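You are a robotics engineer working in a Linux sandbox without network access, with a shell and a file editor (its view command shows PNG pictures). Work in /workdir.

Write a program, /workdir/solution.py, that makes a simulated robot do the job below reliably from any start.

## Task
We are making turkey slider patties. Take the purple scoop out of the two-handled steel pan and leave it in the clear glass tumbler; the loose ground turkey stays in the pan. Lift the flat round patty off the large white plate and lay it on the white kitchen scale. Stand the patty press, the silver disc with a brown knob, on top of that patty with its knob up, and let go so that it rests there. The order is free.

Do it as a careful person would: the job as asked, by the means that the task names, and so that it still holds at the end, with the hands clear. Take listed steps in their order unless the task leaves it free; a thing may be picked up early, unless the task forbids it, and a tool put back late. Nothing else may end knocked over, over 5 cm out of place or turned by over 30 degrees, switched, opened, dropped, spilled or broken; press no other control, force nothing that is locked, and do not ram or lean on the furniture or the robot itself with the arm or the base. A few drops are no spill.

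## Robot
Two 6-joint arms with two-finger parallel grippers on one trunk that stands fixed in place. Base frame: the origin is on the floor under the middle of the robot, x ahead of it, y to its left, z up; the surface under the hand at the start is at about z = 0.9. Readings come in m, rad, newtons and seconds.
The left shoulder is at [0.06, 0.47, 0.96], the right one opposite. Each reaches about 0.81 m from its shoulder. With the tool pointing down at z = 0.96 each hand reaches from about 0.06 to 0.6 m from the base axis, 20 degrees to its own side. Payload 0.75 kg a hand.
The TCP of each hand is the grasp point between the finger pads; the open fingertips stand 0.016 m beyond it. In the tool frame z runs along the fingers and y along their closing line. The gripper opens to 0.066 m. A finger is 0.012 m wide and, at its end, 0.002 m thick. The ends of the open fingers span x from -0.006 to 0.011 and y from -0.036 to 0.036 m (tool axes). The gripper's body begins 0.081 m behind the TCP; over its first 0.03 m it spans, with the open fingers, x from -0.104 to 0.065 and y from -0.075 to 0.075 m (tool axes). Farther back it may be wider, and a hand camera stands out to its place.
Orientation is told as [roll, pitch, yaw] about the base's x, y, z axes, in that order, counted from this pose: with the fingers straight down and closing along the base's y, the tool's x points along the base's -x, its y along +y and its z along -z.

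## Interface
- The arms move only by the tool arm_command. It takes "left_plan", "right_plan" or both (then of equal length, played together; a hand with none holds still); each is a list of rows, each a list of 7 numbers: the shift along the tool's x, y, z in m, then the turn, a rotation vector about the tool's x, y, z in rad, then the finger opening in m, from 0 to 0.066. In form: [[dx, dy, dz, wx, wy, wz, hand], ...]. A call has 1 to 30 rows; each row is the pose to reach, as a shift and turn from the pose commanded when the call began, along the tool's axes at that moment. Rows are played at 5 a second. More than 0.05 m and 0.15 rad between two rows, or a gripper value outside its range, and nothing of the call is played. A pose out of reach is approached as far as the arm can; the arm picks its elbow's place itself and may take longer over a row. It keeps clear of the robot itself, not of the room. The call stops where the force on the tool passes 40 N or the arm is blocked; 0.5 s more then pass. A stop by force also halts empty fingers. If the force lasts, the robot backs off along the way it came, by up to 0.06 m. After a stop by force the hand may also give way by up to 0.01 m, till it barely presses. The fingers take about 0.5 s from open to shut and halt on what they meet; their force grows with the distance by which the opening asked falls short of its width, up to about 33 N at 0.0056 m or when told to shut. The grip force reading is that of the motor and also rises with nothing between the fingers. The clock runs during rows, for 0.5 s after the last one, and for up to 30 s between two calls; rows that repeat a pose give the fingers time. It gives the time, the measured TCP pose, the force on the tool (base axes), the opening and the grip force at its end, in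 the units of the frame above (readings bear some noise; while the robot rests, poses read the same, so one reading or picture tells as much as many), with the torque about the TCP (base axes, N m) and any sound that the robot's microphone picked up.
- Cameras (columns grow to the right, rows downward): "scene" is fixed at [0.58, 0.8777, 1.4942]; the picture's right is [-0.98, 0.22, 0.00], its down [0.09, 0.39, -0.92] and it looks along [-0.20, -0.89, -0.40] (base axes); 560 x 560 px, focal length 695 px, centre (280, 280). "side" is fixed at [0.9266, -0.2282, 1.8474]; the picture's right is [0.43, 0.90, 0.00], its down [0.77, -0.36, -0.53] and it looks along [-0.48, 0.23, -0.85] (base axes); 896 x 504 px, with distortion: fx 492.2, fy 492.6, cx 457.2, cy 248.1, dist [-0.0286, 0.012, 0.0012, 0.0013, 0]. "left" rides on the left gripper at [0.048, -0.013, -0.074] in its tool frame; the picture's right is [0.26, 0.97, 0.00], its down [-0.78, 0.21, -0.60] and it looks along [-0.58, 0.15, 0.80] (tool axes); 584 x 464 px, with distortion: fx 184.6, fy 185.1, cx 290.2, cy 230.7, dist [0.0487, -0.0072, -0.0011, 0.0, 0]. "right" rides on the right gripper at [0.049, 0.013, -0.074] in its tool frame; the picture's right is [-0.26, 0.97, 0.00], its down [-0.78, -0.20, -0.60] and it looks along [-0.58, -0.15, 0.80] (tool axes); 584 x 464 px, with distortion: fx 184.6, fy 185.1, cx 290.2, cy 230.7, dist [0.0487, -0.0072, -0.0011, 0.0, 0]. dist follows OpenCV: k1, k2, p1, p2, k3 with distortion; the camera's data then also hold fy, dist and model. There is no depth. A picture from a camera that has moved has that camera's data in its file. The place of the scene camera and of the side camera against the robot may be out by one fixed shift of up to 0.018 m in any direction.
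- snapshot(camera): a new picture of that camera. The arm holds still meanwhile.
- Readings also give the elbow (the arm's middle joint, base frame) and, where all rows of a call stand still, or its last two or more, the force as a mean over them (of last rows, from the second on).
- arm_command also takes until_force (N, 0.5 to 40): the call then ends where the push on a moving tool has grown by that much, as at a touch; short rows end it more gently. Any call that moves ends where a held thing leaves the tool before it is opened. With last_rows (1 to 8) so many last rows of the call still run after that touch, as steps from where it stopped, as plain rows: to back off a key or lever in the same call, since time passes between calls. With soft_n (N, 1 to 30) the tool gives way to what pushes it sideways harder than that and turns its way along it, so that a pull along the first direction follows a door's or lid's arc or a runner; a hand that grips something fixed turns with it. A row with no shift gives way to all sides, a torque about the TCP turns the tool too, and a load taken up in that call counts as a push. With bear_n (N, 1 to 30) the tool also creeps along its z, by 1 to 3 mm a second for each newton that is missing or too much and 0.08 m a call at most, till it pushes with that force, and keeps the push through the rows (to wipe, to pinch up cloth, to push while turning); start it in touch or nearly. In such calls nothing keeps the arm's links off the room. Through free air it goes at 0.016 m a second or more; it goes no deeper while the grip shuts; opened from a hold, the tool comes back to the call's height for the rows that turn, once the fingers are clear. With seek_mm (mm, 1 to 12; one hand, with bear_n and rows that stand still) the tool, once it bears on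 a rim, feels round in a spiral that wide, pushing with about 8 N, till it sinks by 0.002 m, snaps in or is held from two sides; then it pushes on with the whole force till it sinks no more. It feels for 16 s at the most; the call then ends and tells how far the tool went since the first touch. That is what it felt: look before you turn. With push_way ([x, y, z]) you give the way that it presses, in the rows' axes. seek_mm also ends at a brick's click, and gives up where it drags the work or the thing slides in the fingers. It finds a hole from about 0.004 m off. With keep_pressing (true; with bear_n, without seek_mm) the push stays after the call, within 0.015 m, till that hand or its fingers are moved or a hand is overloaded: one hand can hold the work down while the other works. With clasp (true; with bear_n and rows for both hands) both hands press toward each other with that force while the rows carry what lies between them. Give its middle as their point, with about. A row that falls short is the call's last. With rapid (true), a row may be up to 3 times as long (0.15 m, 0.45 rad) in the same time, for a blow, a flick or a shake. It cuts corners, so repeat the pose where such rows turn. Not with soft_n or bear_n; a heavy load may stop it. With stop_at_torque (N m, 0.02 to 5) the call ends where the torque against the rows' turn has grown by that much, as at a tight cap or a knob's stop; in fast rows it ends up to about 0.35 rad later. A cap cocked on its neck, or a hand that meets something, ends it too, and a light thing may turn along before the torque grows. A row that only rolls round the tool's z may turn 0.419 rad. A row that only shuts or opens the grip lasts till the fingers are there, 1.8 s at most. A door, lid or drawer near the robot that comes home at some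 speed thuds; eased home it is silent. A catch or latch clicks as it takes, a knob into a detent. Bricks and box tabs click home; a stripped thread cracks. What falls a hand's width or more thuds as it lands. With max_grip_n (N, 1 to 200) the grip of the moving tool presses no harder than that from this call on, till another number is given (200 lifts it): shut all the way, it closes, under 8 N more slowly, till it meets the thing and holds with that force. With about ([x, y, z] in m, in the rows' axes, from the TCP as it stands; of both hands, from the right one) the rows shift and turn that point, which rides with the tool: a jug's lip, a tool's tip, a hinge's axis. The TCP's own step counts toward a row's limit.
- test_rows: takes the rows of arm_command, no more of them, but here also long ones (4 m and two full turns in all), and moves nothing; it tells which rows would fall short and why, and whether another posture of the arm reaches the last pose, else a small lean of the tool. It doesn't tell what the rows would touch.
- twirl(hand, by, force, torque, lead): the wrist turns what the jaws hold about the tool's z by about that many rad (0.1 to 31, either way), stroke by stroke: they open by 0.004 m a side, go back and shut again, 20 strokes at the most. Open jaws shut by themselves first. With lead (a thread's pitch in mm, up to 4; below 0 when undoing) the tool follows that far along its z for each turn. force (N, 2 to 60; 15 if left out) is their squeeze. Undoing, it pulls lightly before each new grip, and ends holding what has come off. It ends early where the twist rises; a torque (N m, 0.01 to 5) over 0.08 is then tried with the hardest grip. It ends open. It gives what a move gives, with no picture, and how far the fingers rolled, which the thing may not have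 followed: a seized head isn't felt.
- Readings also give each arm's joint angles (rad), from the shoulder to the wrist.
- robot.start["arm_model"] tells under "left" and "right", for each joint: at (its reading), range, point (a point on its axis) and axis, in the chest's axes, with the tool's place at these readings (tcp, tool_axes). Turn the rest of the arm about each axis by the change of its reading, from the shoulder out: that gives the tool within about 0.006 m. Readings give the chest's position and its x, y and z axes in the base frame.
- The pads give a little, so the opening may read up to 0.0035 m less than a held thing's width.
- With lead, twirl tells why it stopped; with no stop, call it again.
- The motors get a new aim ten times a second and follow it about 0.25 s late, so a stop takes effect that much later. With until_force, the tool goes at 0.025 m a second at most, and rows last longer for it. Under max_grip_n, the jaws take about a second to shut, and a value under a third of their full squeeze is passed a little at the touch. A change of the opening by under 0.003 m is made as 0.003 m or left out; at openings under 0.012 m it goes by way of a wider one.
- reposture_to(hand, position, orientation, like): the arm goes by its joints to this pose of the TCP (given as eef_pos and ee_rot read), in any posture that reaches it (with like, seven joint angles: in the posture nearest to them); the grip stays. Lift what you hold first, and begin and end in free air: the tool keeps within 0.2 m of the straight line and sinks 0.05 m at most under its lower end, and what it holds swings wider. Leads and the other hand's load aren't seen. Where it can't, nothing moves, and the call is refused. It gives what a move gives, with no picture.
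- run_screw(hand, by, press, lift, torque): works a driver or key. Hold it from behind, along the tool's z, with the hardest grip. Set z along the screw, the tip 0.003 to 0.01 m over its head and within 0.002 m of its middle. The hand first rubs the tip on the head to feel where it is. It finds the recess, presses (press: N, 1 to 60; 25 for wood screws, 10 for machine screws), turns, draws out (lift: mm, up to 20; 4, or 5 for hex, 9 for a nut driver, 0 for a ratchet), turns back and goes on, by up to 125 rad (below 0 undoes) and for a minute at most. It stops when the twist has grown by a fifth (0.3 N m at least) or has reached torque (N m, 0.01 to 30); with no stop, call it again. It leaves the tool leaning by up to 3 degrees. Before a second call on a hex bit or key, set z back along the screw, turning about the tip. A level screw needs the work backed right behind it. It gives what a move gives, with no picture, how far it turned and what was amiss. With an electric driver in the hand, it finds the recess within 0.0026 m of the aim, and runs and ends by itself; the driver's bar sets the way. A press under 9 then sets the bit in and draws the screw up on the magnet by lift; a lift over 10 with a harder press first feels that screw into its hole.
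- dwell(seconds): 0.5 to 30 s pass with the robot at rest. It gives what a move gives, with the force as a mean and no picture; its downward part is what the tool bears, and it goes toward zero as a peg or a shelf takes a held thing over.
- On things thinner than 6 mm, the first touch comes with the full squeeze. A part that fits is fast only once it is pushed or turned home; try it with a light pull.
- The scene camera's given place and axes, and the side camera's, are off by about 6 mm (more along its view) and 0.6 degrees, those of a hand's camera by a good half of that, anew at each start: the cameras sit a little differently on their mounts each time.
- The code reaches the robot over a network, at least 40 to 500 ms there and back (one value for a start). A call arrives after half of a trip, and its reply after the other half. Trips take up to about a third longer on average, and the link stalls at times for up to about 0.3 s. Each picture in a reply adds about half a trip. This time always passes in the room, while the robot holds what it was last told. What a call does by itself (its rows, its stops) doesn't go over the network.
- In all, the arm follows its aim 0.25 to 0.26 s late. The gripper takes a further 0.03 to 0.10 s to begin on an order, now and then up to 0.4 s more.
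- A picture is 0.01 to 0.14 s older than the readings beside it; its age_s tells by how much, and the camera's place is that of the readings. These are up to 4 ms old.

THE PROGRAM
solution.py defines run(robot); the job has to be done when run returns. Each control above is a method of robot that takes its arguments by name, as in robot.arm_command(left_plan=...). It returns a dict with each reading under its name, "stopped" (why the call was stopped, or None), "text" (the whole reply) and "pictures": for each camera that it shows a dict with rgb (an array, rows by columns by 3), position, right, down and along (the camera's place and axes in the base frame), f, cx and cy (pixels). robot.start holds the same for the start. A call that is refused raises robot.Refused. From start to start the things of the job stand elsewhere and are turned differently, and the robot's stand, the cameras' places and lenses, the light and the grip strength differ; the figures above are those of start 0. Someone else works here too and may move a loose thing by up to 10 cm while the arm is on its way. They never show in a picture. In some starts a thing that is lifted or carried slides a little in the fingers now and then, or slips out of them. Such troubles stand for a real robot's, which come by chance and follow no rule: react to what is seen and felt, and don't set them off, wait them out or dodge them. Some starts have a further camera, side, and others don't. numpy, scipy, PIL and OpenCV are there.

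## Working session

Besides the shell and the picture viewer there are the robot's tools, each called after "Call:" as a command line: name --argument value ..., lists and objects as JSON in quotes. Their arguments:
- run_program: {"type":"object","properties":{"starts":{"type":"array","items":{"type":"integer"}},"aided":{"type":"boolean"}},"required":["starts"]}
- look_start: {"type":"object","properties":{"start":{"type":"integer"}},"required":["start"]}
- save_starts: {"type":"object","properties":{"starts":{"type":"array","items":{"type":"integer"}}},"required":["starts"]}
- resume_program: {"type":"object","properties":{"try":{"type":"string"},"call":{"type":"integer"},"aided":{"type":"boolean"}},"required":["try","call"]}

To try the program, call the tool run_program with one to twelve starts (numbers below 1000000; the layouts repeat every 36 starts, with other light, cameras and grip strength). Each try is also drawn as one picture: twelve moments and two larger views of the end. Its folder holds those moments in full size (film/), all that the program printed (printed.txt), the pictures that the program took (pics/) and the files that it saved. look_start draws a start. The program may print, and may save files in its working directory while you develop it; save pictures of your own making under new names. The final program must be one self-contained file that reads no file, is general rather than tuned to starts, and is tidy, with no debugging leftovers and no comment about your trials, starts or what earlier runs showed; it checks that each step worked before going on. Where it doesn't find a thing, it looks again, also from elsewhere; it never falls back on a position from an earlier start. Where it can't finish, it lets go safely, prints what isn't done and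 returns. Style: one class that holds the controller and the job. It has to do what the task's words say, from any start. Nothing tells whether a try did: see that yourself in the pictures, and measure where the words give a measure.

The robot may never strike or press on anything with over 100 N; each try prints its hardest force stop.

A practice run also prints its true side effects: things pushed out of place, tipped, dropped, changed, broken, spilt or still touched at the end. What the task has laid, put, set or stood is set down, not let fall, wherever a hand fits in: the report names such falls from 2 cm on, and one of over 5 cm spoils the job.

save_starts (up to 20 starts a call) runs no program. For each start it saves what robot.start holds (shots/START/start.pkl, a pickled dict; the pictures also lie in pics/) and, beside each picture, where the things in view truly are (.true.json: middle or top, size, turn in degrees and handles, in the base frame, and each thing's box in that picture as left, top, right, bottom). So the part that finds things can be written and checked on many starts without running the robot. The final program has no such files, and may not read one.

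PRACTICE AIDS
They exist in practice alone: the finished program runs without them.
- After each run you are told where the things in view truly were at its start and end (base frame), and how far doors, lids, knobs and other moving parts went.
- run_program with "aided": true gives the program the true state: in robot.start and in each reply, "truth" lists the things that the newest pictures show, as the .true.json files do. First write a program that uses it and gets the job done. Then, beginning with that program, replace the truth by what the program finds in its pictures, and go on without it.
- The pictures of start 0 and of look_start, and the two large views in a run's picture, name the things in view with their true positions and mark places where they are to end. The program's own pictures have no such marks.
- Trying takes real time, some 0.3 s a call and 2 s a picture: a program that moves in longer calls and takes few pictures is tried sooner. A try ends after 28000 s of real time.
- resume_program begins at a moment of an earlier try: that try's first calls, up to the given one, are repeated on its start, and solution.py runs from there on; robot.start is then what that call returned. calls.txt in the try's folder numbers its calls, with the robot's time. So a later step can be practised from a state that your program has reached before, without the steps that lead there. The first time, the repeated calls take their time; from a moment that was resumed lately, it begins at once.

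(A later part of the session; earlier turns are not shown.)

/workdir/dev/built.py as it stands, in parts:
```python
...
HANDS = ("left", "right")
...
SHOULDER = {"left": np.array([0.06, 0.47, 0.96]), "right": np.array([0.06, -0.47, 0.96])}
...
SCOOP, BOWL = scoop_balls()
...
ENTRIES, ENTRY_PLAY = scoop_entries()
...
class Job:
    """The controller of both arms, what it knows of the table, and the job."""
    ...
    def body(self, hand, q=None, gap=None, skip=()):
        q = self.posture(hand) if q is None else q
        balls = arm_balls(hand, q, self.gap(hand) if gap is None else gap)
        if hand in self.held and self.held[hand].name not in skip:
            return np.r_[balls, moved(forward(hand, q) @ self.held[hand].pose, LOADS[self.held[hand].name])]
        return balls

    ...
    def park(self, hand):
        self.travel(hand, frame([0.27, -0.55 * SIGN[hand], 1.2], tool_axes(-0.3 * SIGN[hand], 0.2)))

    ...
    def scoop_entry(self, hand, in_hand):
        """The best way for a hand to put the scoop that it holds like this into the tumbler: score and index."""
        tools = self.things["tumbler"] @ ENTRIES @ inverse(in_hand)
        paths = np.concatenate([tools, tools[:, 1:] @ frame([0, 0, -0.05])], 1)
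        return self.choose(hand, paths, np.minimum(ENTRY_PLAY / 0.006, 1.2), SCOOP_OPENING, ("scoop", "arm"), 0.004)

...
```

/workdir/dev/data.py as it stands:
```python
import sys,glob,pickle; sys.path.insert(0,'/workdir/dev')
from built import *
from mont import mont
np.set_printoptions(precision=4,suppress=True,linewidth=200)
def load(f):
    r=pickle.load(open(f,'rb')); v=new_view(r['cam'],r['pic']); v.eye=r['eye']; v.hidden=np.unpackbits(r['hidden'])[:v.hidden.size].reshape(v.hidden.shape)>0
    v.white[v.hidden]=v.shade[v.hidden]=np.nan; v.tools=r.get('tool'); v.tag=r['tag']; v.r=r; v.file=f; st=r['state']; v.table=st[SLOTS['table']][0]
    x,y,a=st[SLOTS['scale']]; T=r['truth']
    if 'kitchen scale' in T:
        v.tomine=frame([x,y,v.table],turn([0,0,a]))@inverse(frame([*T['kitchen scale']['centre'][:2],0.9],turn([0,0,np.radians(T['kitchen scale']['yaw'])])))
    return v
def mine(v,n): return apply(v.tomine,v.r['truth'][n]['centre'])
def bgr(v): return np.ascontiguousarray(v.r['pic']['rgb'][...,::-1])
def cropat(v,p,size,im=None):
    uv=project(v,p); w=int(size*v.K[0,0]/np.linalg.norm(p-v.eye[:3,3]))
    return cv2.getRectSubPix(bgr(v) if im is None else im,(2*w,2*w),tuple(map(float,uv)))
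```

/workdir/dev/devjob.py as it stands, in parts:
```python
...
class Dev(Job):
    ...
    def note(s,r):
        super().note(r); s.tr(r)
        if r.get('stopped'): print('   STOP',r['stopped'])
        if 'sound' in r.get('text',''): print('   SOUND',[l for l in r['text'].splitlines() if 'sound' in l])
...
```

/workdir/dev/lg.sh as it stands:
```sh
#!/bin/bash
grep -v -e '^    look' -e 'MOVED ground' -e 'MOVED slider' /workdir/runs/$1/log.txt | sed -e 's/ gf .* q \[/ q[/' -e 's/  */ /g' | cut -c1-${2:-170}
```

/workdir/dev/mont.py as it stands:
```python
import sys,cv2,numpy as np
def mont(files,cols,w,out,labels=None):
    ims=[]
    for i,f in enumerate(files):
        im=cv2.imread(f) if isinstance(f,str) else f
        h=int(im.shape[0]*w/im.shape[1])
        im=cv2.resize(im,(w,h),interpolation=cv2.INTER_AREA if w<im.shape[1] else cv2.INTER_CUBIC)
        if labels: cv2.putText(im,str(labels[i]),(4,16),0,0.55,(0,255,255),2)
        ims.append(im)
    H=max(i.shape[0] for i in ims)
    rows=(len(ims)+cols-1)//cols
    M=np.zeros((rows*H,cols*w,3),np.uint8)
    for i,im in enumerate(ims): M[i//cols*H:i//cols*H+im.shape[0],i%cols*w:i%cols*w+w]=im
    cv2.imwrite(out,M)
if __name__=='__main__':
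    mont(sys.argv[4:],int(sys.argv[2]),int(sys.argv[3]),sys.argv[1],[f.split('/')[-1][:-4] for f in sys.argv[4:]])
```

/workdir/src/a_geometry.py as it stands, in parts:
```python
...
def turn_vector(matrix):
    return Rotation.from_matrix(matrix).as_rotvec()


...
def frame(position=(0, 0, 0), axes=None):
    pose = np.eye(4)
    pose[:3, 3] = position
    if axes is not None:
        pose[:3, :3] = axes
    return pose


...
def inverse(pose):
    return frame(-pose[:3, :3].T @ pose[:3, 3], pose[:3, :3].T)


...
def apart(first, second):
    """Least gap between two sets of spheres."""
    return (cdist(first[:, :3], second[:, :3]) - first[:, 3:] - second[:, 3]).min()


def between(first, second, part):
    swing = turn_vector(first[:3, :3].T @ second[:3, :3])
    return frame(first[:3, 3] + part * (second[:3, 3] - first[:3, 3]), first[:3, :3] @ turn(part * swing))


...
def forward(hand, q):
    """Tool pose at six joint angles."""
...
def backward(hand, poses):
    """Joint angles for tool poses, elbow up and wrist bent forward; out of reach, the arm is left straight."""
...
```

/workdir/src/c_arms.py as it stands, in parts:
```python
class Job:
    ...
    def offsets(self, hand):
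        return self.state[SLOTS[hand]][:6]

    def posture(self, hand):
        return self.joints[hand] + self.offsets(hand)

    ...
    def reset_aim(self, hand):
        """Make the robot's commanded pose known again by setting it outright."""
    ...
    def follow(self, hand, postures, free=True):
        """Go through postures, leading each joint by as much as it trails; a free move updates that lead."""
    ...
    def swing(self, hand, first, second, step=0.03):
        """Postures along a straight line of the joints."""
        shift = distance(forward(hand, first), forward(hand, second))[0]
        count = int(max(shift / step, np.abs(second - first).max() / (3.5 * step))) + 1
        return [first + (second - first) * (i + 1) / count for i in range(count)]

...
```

View /workdir/pics/sn.png

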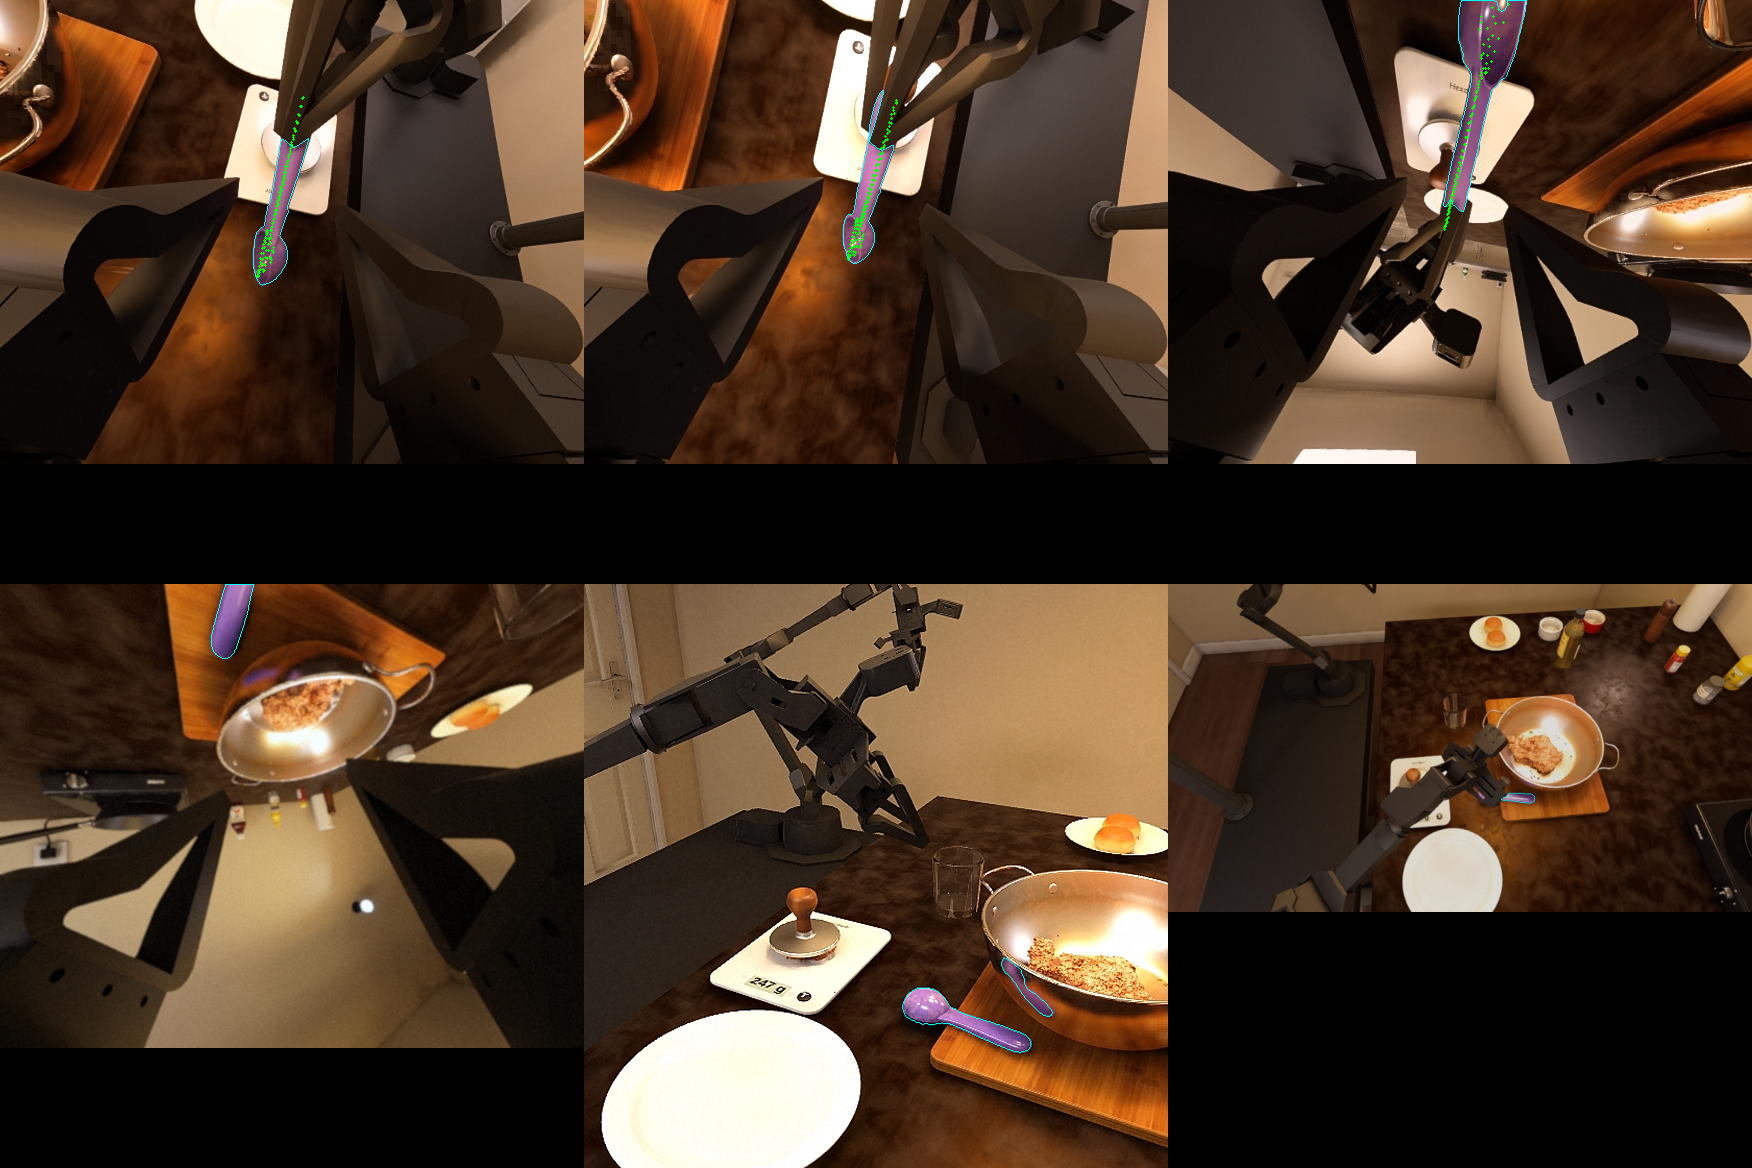

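```bash
cd /workdir; dev/lg.sh 026_start6 | grep -v -e MARK -e '-> None$' | sed -n '91,112p'; cat > dev/t_fric.py <<'E'
from data import *
import re
rows=[]
for f in sorted(glob.glob('runs/02[56]*/log.txt')):
    for l in open(f):
        m=re.match(r'\s+(glide|travel)\s+(\w) t=\S+ \[.*?\] err \[(.*?)\] .* F \[(.*?)\] q \[(.*?)\]',l)
        if m:
            h={'r':'right','l':'left'}[m[2]]; q=np.array(m[5].split(),float); F=np.array(m[4].split(','),float); e=np.array(m[3].split(),float)
            J=np.array([(forward(h,q+1e-5*d)[:3,3]-forward(h,q)[:3,3])/1e-5 for d in np.eye(6)])
            p=forward(h,q)[:3,3]; R=np.linalg.norm((p-SHOULDER[h])[:2])
            rows.append((f[5:16],m[2],R,*q[1:3],*(J@F)[:3],np.linalg.norm(F),e[2]))
rows.sort(key=lambda r:-r[8])
for r in rows[:28]: print(r[0],r[1],np.round(r[2:],2))
E
python dev/t_fric.py
```

```text
 holds right scoop True 0.0259 [ 0.4509 -0.0477 1.0746] z[ 0.78 0.45 -0.44] miss [-1.4 0.8 3.1]
 glide l t=455.0 [ 0.4245 -0.0426 1.0909] err [-1.4 -2.2 -0.6] [ 0.2 -0.1 0.1] gap 0.0559 q[0.78 0.53 0.96 0.71 1. 1.33]
 glide l t=456.8 [ 0.4263 -0.0562 1.0775] err [-2.4 -0.9 -1.1] [ 0.2 -0.1 -0.3] gap 0.0559 q[0.79 0.58 0.93 0.72 0.99 1.32]
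 grip l t=458.6 [ 0.4267 -0.0564 1.078 ] gap 0.0103 q[0.79 0.58 0.93 0.73 0.98 1.33]
 holds left scoop True 0.0103 [ 0.4556 -0.0478 1.0681] z[ 0.77 0.44 -0.46] miss [ 4.4 -0.5 -2. ]
 grip r t=460.2 [ 0.3876 -0.0736 1.0979] gap 0.0559 q[ 0.84 -0.01 1.7 0.12 0.57 -2.14]
 glide r t=462.3 [ 0.359 -0.1123 1.141 ] err [ 0.5 -1.6 5.9] [ 0.5 -0.4 -0.2] gap 0.0559 q[ 0.83 -0.18 1.75 0.12 0.68 -2.14]
 travel l t=482.8 [0.5276 0.3177 1.1102] err [-0.7 -0.5 0.5] [-0.6 0. 0.3] gap 0.0103 q[ 0.67 0.45 1.1 -1.04 1.71 -1.47]
 holds left scoop True 0.0103 [0.5135 0.3097 1.0802] z[-0.27 -0.46 -0.85] miss [-1.6 2.5 -4.9]
 in hand moved [ 8.9 17.1] bowl by 8.7 [0.5176 0.3098 1.0874] z[-0.27 -0.46 -0.85] miss [2.5 2.7 2.3]
 spot tumbler n=5 half 0.12 -> [0.5037 0.2828 0.9441] z[0. 0. 1.] miss [-0.6 2.7 0. ] (0.1s)
 glide l t=504.4 [0.5237 0.3191 1.1021] err [ 0.2 -1.2 1. ] [-0.4 0.5 0.1] gap 0.01 q[ 0.64 0.72 0.68 -1.09 2.05 -1.66]
 glide l t=506.0 [0.5215 0.3142 1.0841] err [-0.2 -3.1 -4.6] [0.1 0.8 0.3] gap 0.01 q[ 0.66 0.72 0.78 -1.11 2.03 -1.57]
 MOVED purple portion scoop [0.506, 0.301, 1.044] -> [0.5, 0.304, 0.976] 54 call 203 tools [array([0.52, 0.31, 1.06]), array([0.42, 0.13, 1.1 ])]
 grip l t=509.7 [0.5201 0.3127 1.0648] gap 0.0559 q[ 0.68 0.72 0.9 -1.14 2. -1.46]
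 glide l t=509.7 [0.5201 0.3127 1.0648] err [ 9.5 46. -17.1] [0. 0. 0.] gap 0.0559 q[ 0.68 0.72 0.9 -1.14 2. -1.46]
move_scoop: a straight move is out of the left arm's reach
STEP recover
STEP move_scoop
move_scoop: row 1 steps farther than a row can; nothing moved
STEP recover
STEP recover
026_start27 r [  0.72   0.88   0.81   4.4    3.9   -2.55  36.4  -10.6 ]
026_start6/ r [ 0.54  0.75  0.66 -0.23  4.79  8.16 35.25  3.7 ]
025_start0/ r [ 0.63  0.64  0.8   4.57  0.23 -5.39 34.63 -0.  ]
026_start6/ r [ 0.71  0.74  0.79  2.16  2.29  6.59 34.62 -0.9 ]
026_start6/ l [ 0.49  0.72  0.68 -5.5   0.41  3.84 34.29  1.  ]
026_start27 r [ 0.72  0.89  0.71 -5.07  2.19  5.84 34.27 -5.8 ]
026_start6/ l [ 0.58  0.63  0.81 -0.06  5.93  9.46 34.07 -4.4 ]
026_start6/ r [ 0.54  0.73  0.77  0.24  4.79  8.49 33.69 -1.9 ]
026_start5/ r [ 0.54  0.75  0.64  0.08  3.89  7.4  33.57 -0.5 ]
026_start27 r [ 0.72  0.9   0.77 -2.96  1.66  5.64 33.48 -0.4 ]
026_start27 r [ 0.72  0.9   0.77  3.73 -1.64 -5.46 32.39 -0.4 ]
026_start27 r [ 0.72  0.9   0.78 -3.25  0.47  4.79 32.36 -0.7 ]
026_start5/ r [ 0.54  0.73  0.77 -0.71  4.4   8.06 32.3  -2.8 ]
026_start27 r [  0.72   0.88   0.84   4.12   3.39  -2.4   32.15 -25.3 ]
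026_start6/ r [ 0.71  0.73  0.85  1.78  2.57  6.55 32.1   0.2 ]
026_start5/ r [ 0.71  0.7   0.8   1.78  0.99  5.43 31.83 -1.9 ]
026_start6/ r [ 0.7   0.64  0.9  -1.39  1.64 -4.15 31.53 -8.3 ]
026_start27 r [ 0.72  0.88  0.87  4.09  1.36 -3.64 31.45  0.7 ]
026_start27 r [ 0.57  0.4   0.84  0.99  4.65  8.36 31.13  0.9 ]
025_start0/ r [ 0.64  0.52  0.92 -2.16 -0.09 -5.65 30.9  -0.5 ]
026_start27 r [ 0.57  0.35  0.98 -0.76 -1.99 -7.38 30.41  1.1 ]
025_start0/ r [ 0.65  0.73  0.77 -3.08  1.19  5.28 29.85 -2.5 ]
026_start1/ l [  0.61   0.63   0.89  -0.94   4.67   8.31  29.64 -10.1 ]
025_start0/ r [ 0.65  0.42  1.05  0.29  0.35 -5.48 29.41  0.7 ]
026_start5/ r [ 0.71  0.7   0.89  1.09  1.56  5.7  29.4  -2.2 ]
026_start27 r [  0.72   0.9    0.7   -3.2    3.74   6.06  29.18 -12.  ]
026_start27 r [ 0.67  0.67  1.09  3.22  1.82 -4.19 29.11 -0.7 ]
026_start27 r [ 0.7   0.82  0.91 -3.03  0.76  5.06 29.04 -3.5 ]
```

```bash
cd /workdir; cp solution.py dev/sol_full.py; cat > solution.py <<'E'
import sys; sys.path.insert(0,'/workdir/dev')
from devjob import *
@guarded
def run(robot):
    j=Dev(robot); h='left'
    for a in HANDS: j.reset_aim(a)
    j.park('right')
    def rows(qs):
        o=inverse(forward(h,j.aim[h])); ms=[o@forward(h,q) for q in qs]
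        return [[*m[:3,3].tolist(),*turn_vector(m[:3,:3]).tolist(),0.056] for m in ms]
    for q6 in (-2.9,-2.2,-1.5,-0.75,0,0.75,1.5,2.2,2.9):
        q=np.array([0.3,0.1,0.9,-1.1,1.6,q6]); j.follow(h,j.swing(h,j.posture(h),q))
        qs=[j.aim[h]*[1,1,1,1,0,1]+[0,0,0,0,v,0] for v in np.arange(1.62,2.25,0.03)]
        r=robot.test_rows(left_plan=rows(qs)); print(q6,r['text'][:400])
    q=np.array([0.3,0.1,0.9,-1.1,1.9,-1.5]); j.follow(h,j.swing(h,j.posture(h),q))
    qs=[j.aim[h]*[1,1,1,1,0,1]+[0,0,0,0,v,0] for v in np.arange(1.92,2.5,0.03)]
    r=robot.arm_command(left_plan=rows(qs)); print(r['stopped'],list(r)); print(r['text'])
E
```

```text
(no output)
```

Call:
run_program --starts '[6]' --aided true

```text
start 6: the program ran to its end; ended at 46 s after 24 calls; force stops 0; side effects: none; picture: runs/027_start6/film.png
truly, at the start (base frame, m): purple portion scoop middle [0.654, -0.023, 0.984], turned 45.0 degrees; tumbler middle [0.502, 0.279, 0.946], turned -112.0 degrees; turkey patty middle [0.45, -0.28, 0.915]; kitchen scale pan top [0.37, -0.012, 0.918], turned 0.0 degrees; patty press middle [0.299, 0.247, 0.937], turned -69.0 degrees; white patty plate middle [0.45, -0.28, 0.912], turned -90.0 degrees; kitchen scale tare button middle [0.425, -0.116, 0.919], slid to -0.0 (shut 0.0, open 0.002)
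truly, at the end (base frame, m): purple portion scoop middle [0.654, -0.023, 0.984], turned 45.0 degrees; tumbler middle [0.502, 0.279, 0.946], turned -112.0 degrees; turkey patty middle [0.45, -0.28, 0.915]; kitchen scale pan top [0.37, -0.012, 0.918], turned 0.0 degrees; patty press middle [0.299, 0.247, 0.937], turned -69.0 degrees; white patty plate middle [0.45, -0.28, 0.912], turned -90.0 degrees
truly, parts that move: kitchen scale tare button slides from 0 (shut) to 2 (open) mm: -0 at the start, -0 to -0 on the way, -0 at the end
```

```bash
cd /workdir; cut -c1-420 runs/027_start6/log.txt | grep -v "^truth" | head -50
```

```text
-2.9 left hand would fall short: row 21 (row 21: joint 5 at its end (1 is at the shoulder); short by 0.004 m and 0.017 rad; no clear posture reaches the last pose from here; it does with the tool turned by [0.209, 0.105, 0.105] rad about the base axes)
-2.2 left hand would fall short: row 21 (row 21: joint 5 at its end (1 is at the shoulder); short by 0.004 m and 0.017 rad; no clear posture reaches the last pose from here; it does with the tool turned by [0.227, 0.087, 0.087] rad about the base axes)
-1.5 left hand would fall short: row 21 (row 21: joint 5 at its end (1 is at the shoulder); short by 0.004 m and 0.017 rad; no clear posture reaches the last pose from here; it does with the tool turned by [0.244, 0.087, 0.07] rad about the base axes)
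-0.75 left hand would fall short: row 21 (row 21: joint 5 at its end (1 is at the shoulder); short by 0.004 m and 0.017 rad; no clear posture reaches the last pose from here; it does with the tool turned by [0.244, 0.087, 0.07] rad about the base axes)
0 left hand would fall short: row 21 (row 21: joint 5 at its end (1 is at the shoulder); short by 0.004 m and 0.017 rad; no clear posture reaches the last pose from here; it does with the tool turned by [0.244, 0.07, 0.07] rad about the base axes)
0.75 left hand would fall short: row 21 (row 21: joint 5 at its end (1 is at the shoulder); short by 0.004 m and 0.017 rad; no clear posture reaches the last pose from here; it does with the tool turned by [-0.122, -0.157, -0.175] rad about the base axes)
1.5 left hand would fall short: row 21 (row 21: joint 5 at its end (1 is at the shoulder); short by 0.004 m and 0.017 rad; no clear posture reaches the last pose from here; it does with the tool turned by [0.07, -0.157, -0.192] rad about the base axes)
2.2 left hand would fall short: row 21 (row 21: joint 5 at its end (1 is at the shoulder); short by 0.004 m and 0.017 rad; no clear posture reaches the last pose from here; it does with the tool turned by [0.227, -0.087, -0.122] rad about the base axes)
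2.9 left hand would fall short: row 21 (row 21: joint 5 at its end (1 is at the shoulder); short by 0.004 m and 0.017 rad; no clear posture reaches the last pose from here; it does with the tool turned by [0.262, 0.035, 0.017] rad about the base axes)
None ['stopped', 'text', 'time_s', 'left_eef_pos', 'left_ee_rot', 'left_force', 'left_wrist_torque', 'left_finger_gap', 'left_grip_force', 'left_joint angles', 'left_elbow', 'left hand out of reach, approached as far as the arm can', 'right_eef_pos', 'right_ee_rot', 'right_force', 'right_wrist_torque', 'right_finger_gap', 'right_grip_force', 'right_joint angles', 'right_elbow', "left joints allow a turn about the too
time_s: 46.3
left_eef_pos: [0.3717, 0.5247, 1.2903]
left_ee_rot: [0.403, 0.824, -0.958]
left_force: [7.0, -1.6, 2.1]
left_wrist_torque: [0.18, -0.19, -0.21]
left_finger_gap: 0.0559
left_grip_force: 0.1
left_joint angles: [0.3, 0.094, 0.0, 0.906, -1.101, 2.196, -1.503]
left_elbow: [0.1439, 0.4439, 1.2532]
left hand out of reach, approached as far as the arm can: row 11 (row 11: joint 5 at its end (1 is at the shoulder); short by 0.004 m and 0.017 rad)
right_eef_pos: [0.2646, -0.5473, 1.2102]
right_ee_rot: [0.0, -0.243, -0.297]
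right_force: [2.7, -1.0, 2.1]
right_wrist_torque: [-0.07, 0.05, -0.05]
right_finger_gap: 0.0659
right_grip_force: 0.1
right_joint angles: [-0.38, -0.489, 0.0, 1.532, 0.021, 1.857, -0.075]
right_elbow: [-0.0218, -0.4372, 1.253]
left joints allow a turn about the tool's z of: [1.571, -4.538]
chest position: [0.0, 0.0, 0.9597]
chest axes: [[1.0, 0.0, 0.0], [0.0, 1.0, 0.0], [0.0, 0.0, 1.0]]
```

```bash
cd /workdir; cp dev/sol_full.py solution.py; grep -n "look 6[0-9]" runs/026_start6/log.txt | tail -4; sed -n 198,206p runs/026_start6/calls.txt; cat > dev/t_ent.py <<'E'
from data import *
F=sorted(glob.glob('runs/026_start6/snap*.pkl')); r=pickle.load(open(F[-1],'rb')); print(F[-1],r['held'].keys())
j=Job(SimpleNamespace(start=pickle.load(open('runs/026_start6/start.pkl','rb'))))
j.state=r['state']; j.things=r['things']; j.held=r['held']; j.landmarks={'plate','scale'}; j.unknown=0; j.note(r['read'])
h='left'; load=j.held[h]; s,i=j.scoop_entry(h,load.pose); print(s,i,ENTRY_PLAY[i])
bowl = frame(BOWL[:, :3].mean(0))
entry = [between(*(j.things['tumbler'] @ ENTRIES[i] @ bowl), part) @ inverse(load.pose @ bowl) for part in np.linspace(0, 1, 11)]
print(backward(h,np.array(entry))-j.offsets(h)); print(j.offsets(h)); print(j.joints)
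print(apart(j.body('left'),j.body('right')))
E
python dev/t_ent.py
```

```text
1036:    look 66 left ['scale', 'plate']
1124:    look 67 right []
1139:    look 68 right []
1154:    look 69 right []
198 500.7 s snapshot
199 501.3 s snapshot
200 504.4 s arm_command
201 506.0 s arm_command
202 507.9 s arm_command
203 509.7 s arm_command
204 513.1 s arm_command
205 519.0 s arm_command
206 520.6 s arm_command
runs/026_start6/snap072_left_move_scoop.pkl dict_keys([])Traceback (most recent call last):
  File "/workdir/dev/t_ent.py", line 5, in <module>
    h='left'; load=j.held[h]; s,i=j.scoop_entry(h,load.pose); print(s,i,ENTRY_PLAY[i])
                   ~~~~~~^^^
KeyError: 'left'
```

```bash
cd /workdir; sed -i 's/F\[-1\]/F[71]/g' dev/t_ent.py; sed -i "s/^h='left'/j.things['tumbler']=frame([0.5037,0.2828,j.table]); h='left'/" dev/t_ent.py; python dev/t_ent.py
```

```text
runs/026_start6/snap071_side_move_scoop.pkl dict_keys(['left'])
3.068912336362425 129 0.007719865160899043
[[ 0.6705  0.4468  1.1233 -1.0461  1.6981 -1.4713]
 [ 0.6823  0.4517  1.1634 -1.0753  1.6908 -1.4302]
 [ 0.6938  0.4593  1.1999 -1.1041  1.6863 -1.3895]
 [ 0.7049  0.4693  1.2332 -1.1325  1.6844 -1.3494]
 [ 0.7155  0.4817  1.2633 -1.1603  1.685  -1.3099]
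 [ 0.7257  0.4964  1.2905 -1.1874  1.6879 -1.2711]
 [ 0.7355  0.5132  1.3148 -1.2138  1.6929 -1.233 ]
 [ 0.7449  0.5322  1.3362 -1.2394  1.7001 -1.1959]
 [ 0.7538  0.5533  1.3548 -1.2641  1.7092 -1.1596]
 [ 0.7622  0.5764  1.3706 -1.2879  1.7201 -1.1245]
 [ 0.7702  0.6015  1.3836 -1.3109  1.7328 -1.0904]]
[ 0.0035  0.0045 -0.0041 -0.025   0.0013 -0.033 ]
{'left': array([ 0.6688,  0.4566,  1.109 , -1.0379,  1.7052, -1.4763]), 'right': array([0.9882, 0.6303, 0.8123, 0.1002, 0.6638, 0.0123])}
0.02875136662362234
```

```bash
cd /workdir; ls; ls dev src runs; wc -l src/*.py; cat build.sh
```

```text
build.sh
dev
pics
runs
shots
solution.py
src
start0
dev:
__pycache__
built.py
bundle.py
crop.py
crops.py
data.py
devjob.py
kin.py
last.sh
lastn.sh
layouts.py
lg.sh
lib.py
mont.py
pexp.py
queue.txt
replay.py
sn.py
snaps.py
sol_full.py
sub.py
summ.py
t_dbg.py
t_ent.py
t_find.py
t_fric.py
t_glob.py
t_hand.py
t_ho.py
t_ik.py
t_ov.py
t_own.py
t_plan.py
t_pur.py
t_ring.py
t_roll.py
t_rz.py
t_shape.py
t_spot.py
t_sv.py
t_tum.py
tri.py
truepose.py

runs:
003_start0
004_start0
004_start5
004_start7
005_start1
005_start3
006_start30
006_start6
007_start0
008_start0
009_start0
010_start0
011_start0
012_start0
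013_start0
014_start0
015_start0
016_start0
017_start0
018_start0
019_start0
020_start0
021_start0
022_start0
023_start1
023_start12
023_start14
023_start22
023_start27
023_start28
024_start12
025_start0
026_start1
026_start27
026_start5
026_start6
027_start6

src:
a_geometry.py
b_vision.py
c_arms.py
d_calibration.py
e_planning.py
f_finding.py
g_job.py
h_run.py
  310 src/a_geometry.py
  199 src/b_vision.py
  126 src/c_arms.py
   95 src/d_calibration.py
  102 src/e_planning.py
  110 src/f_finding.py
  318 src/g_job.py
   60 src/h_run.py
 1320 total
#!/bin/bash
cd /workdir; cat src/[a-z]_*.py > dev/built.py
```

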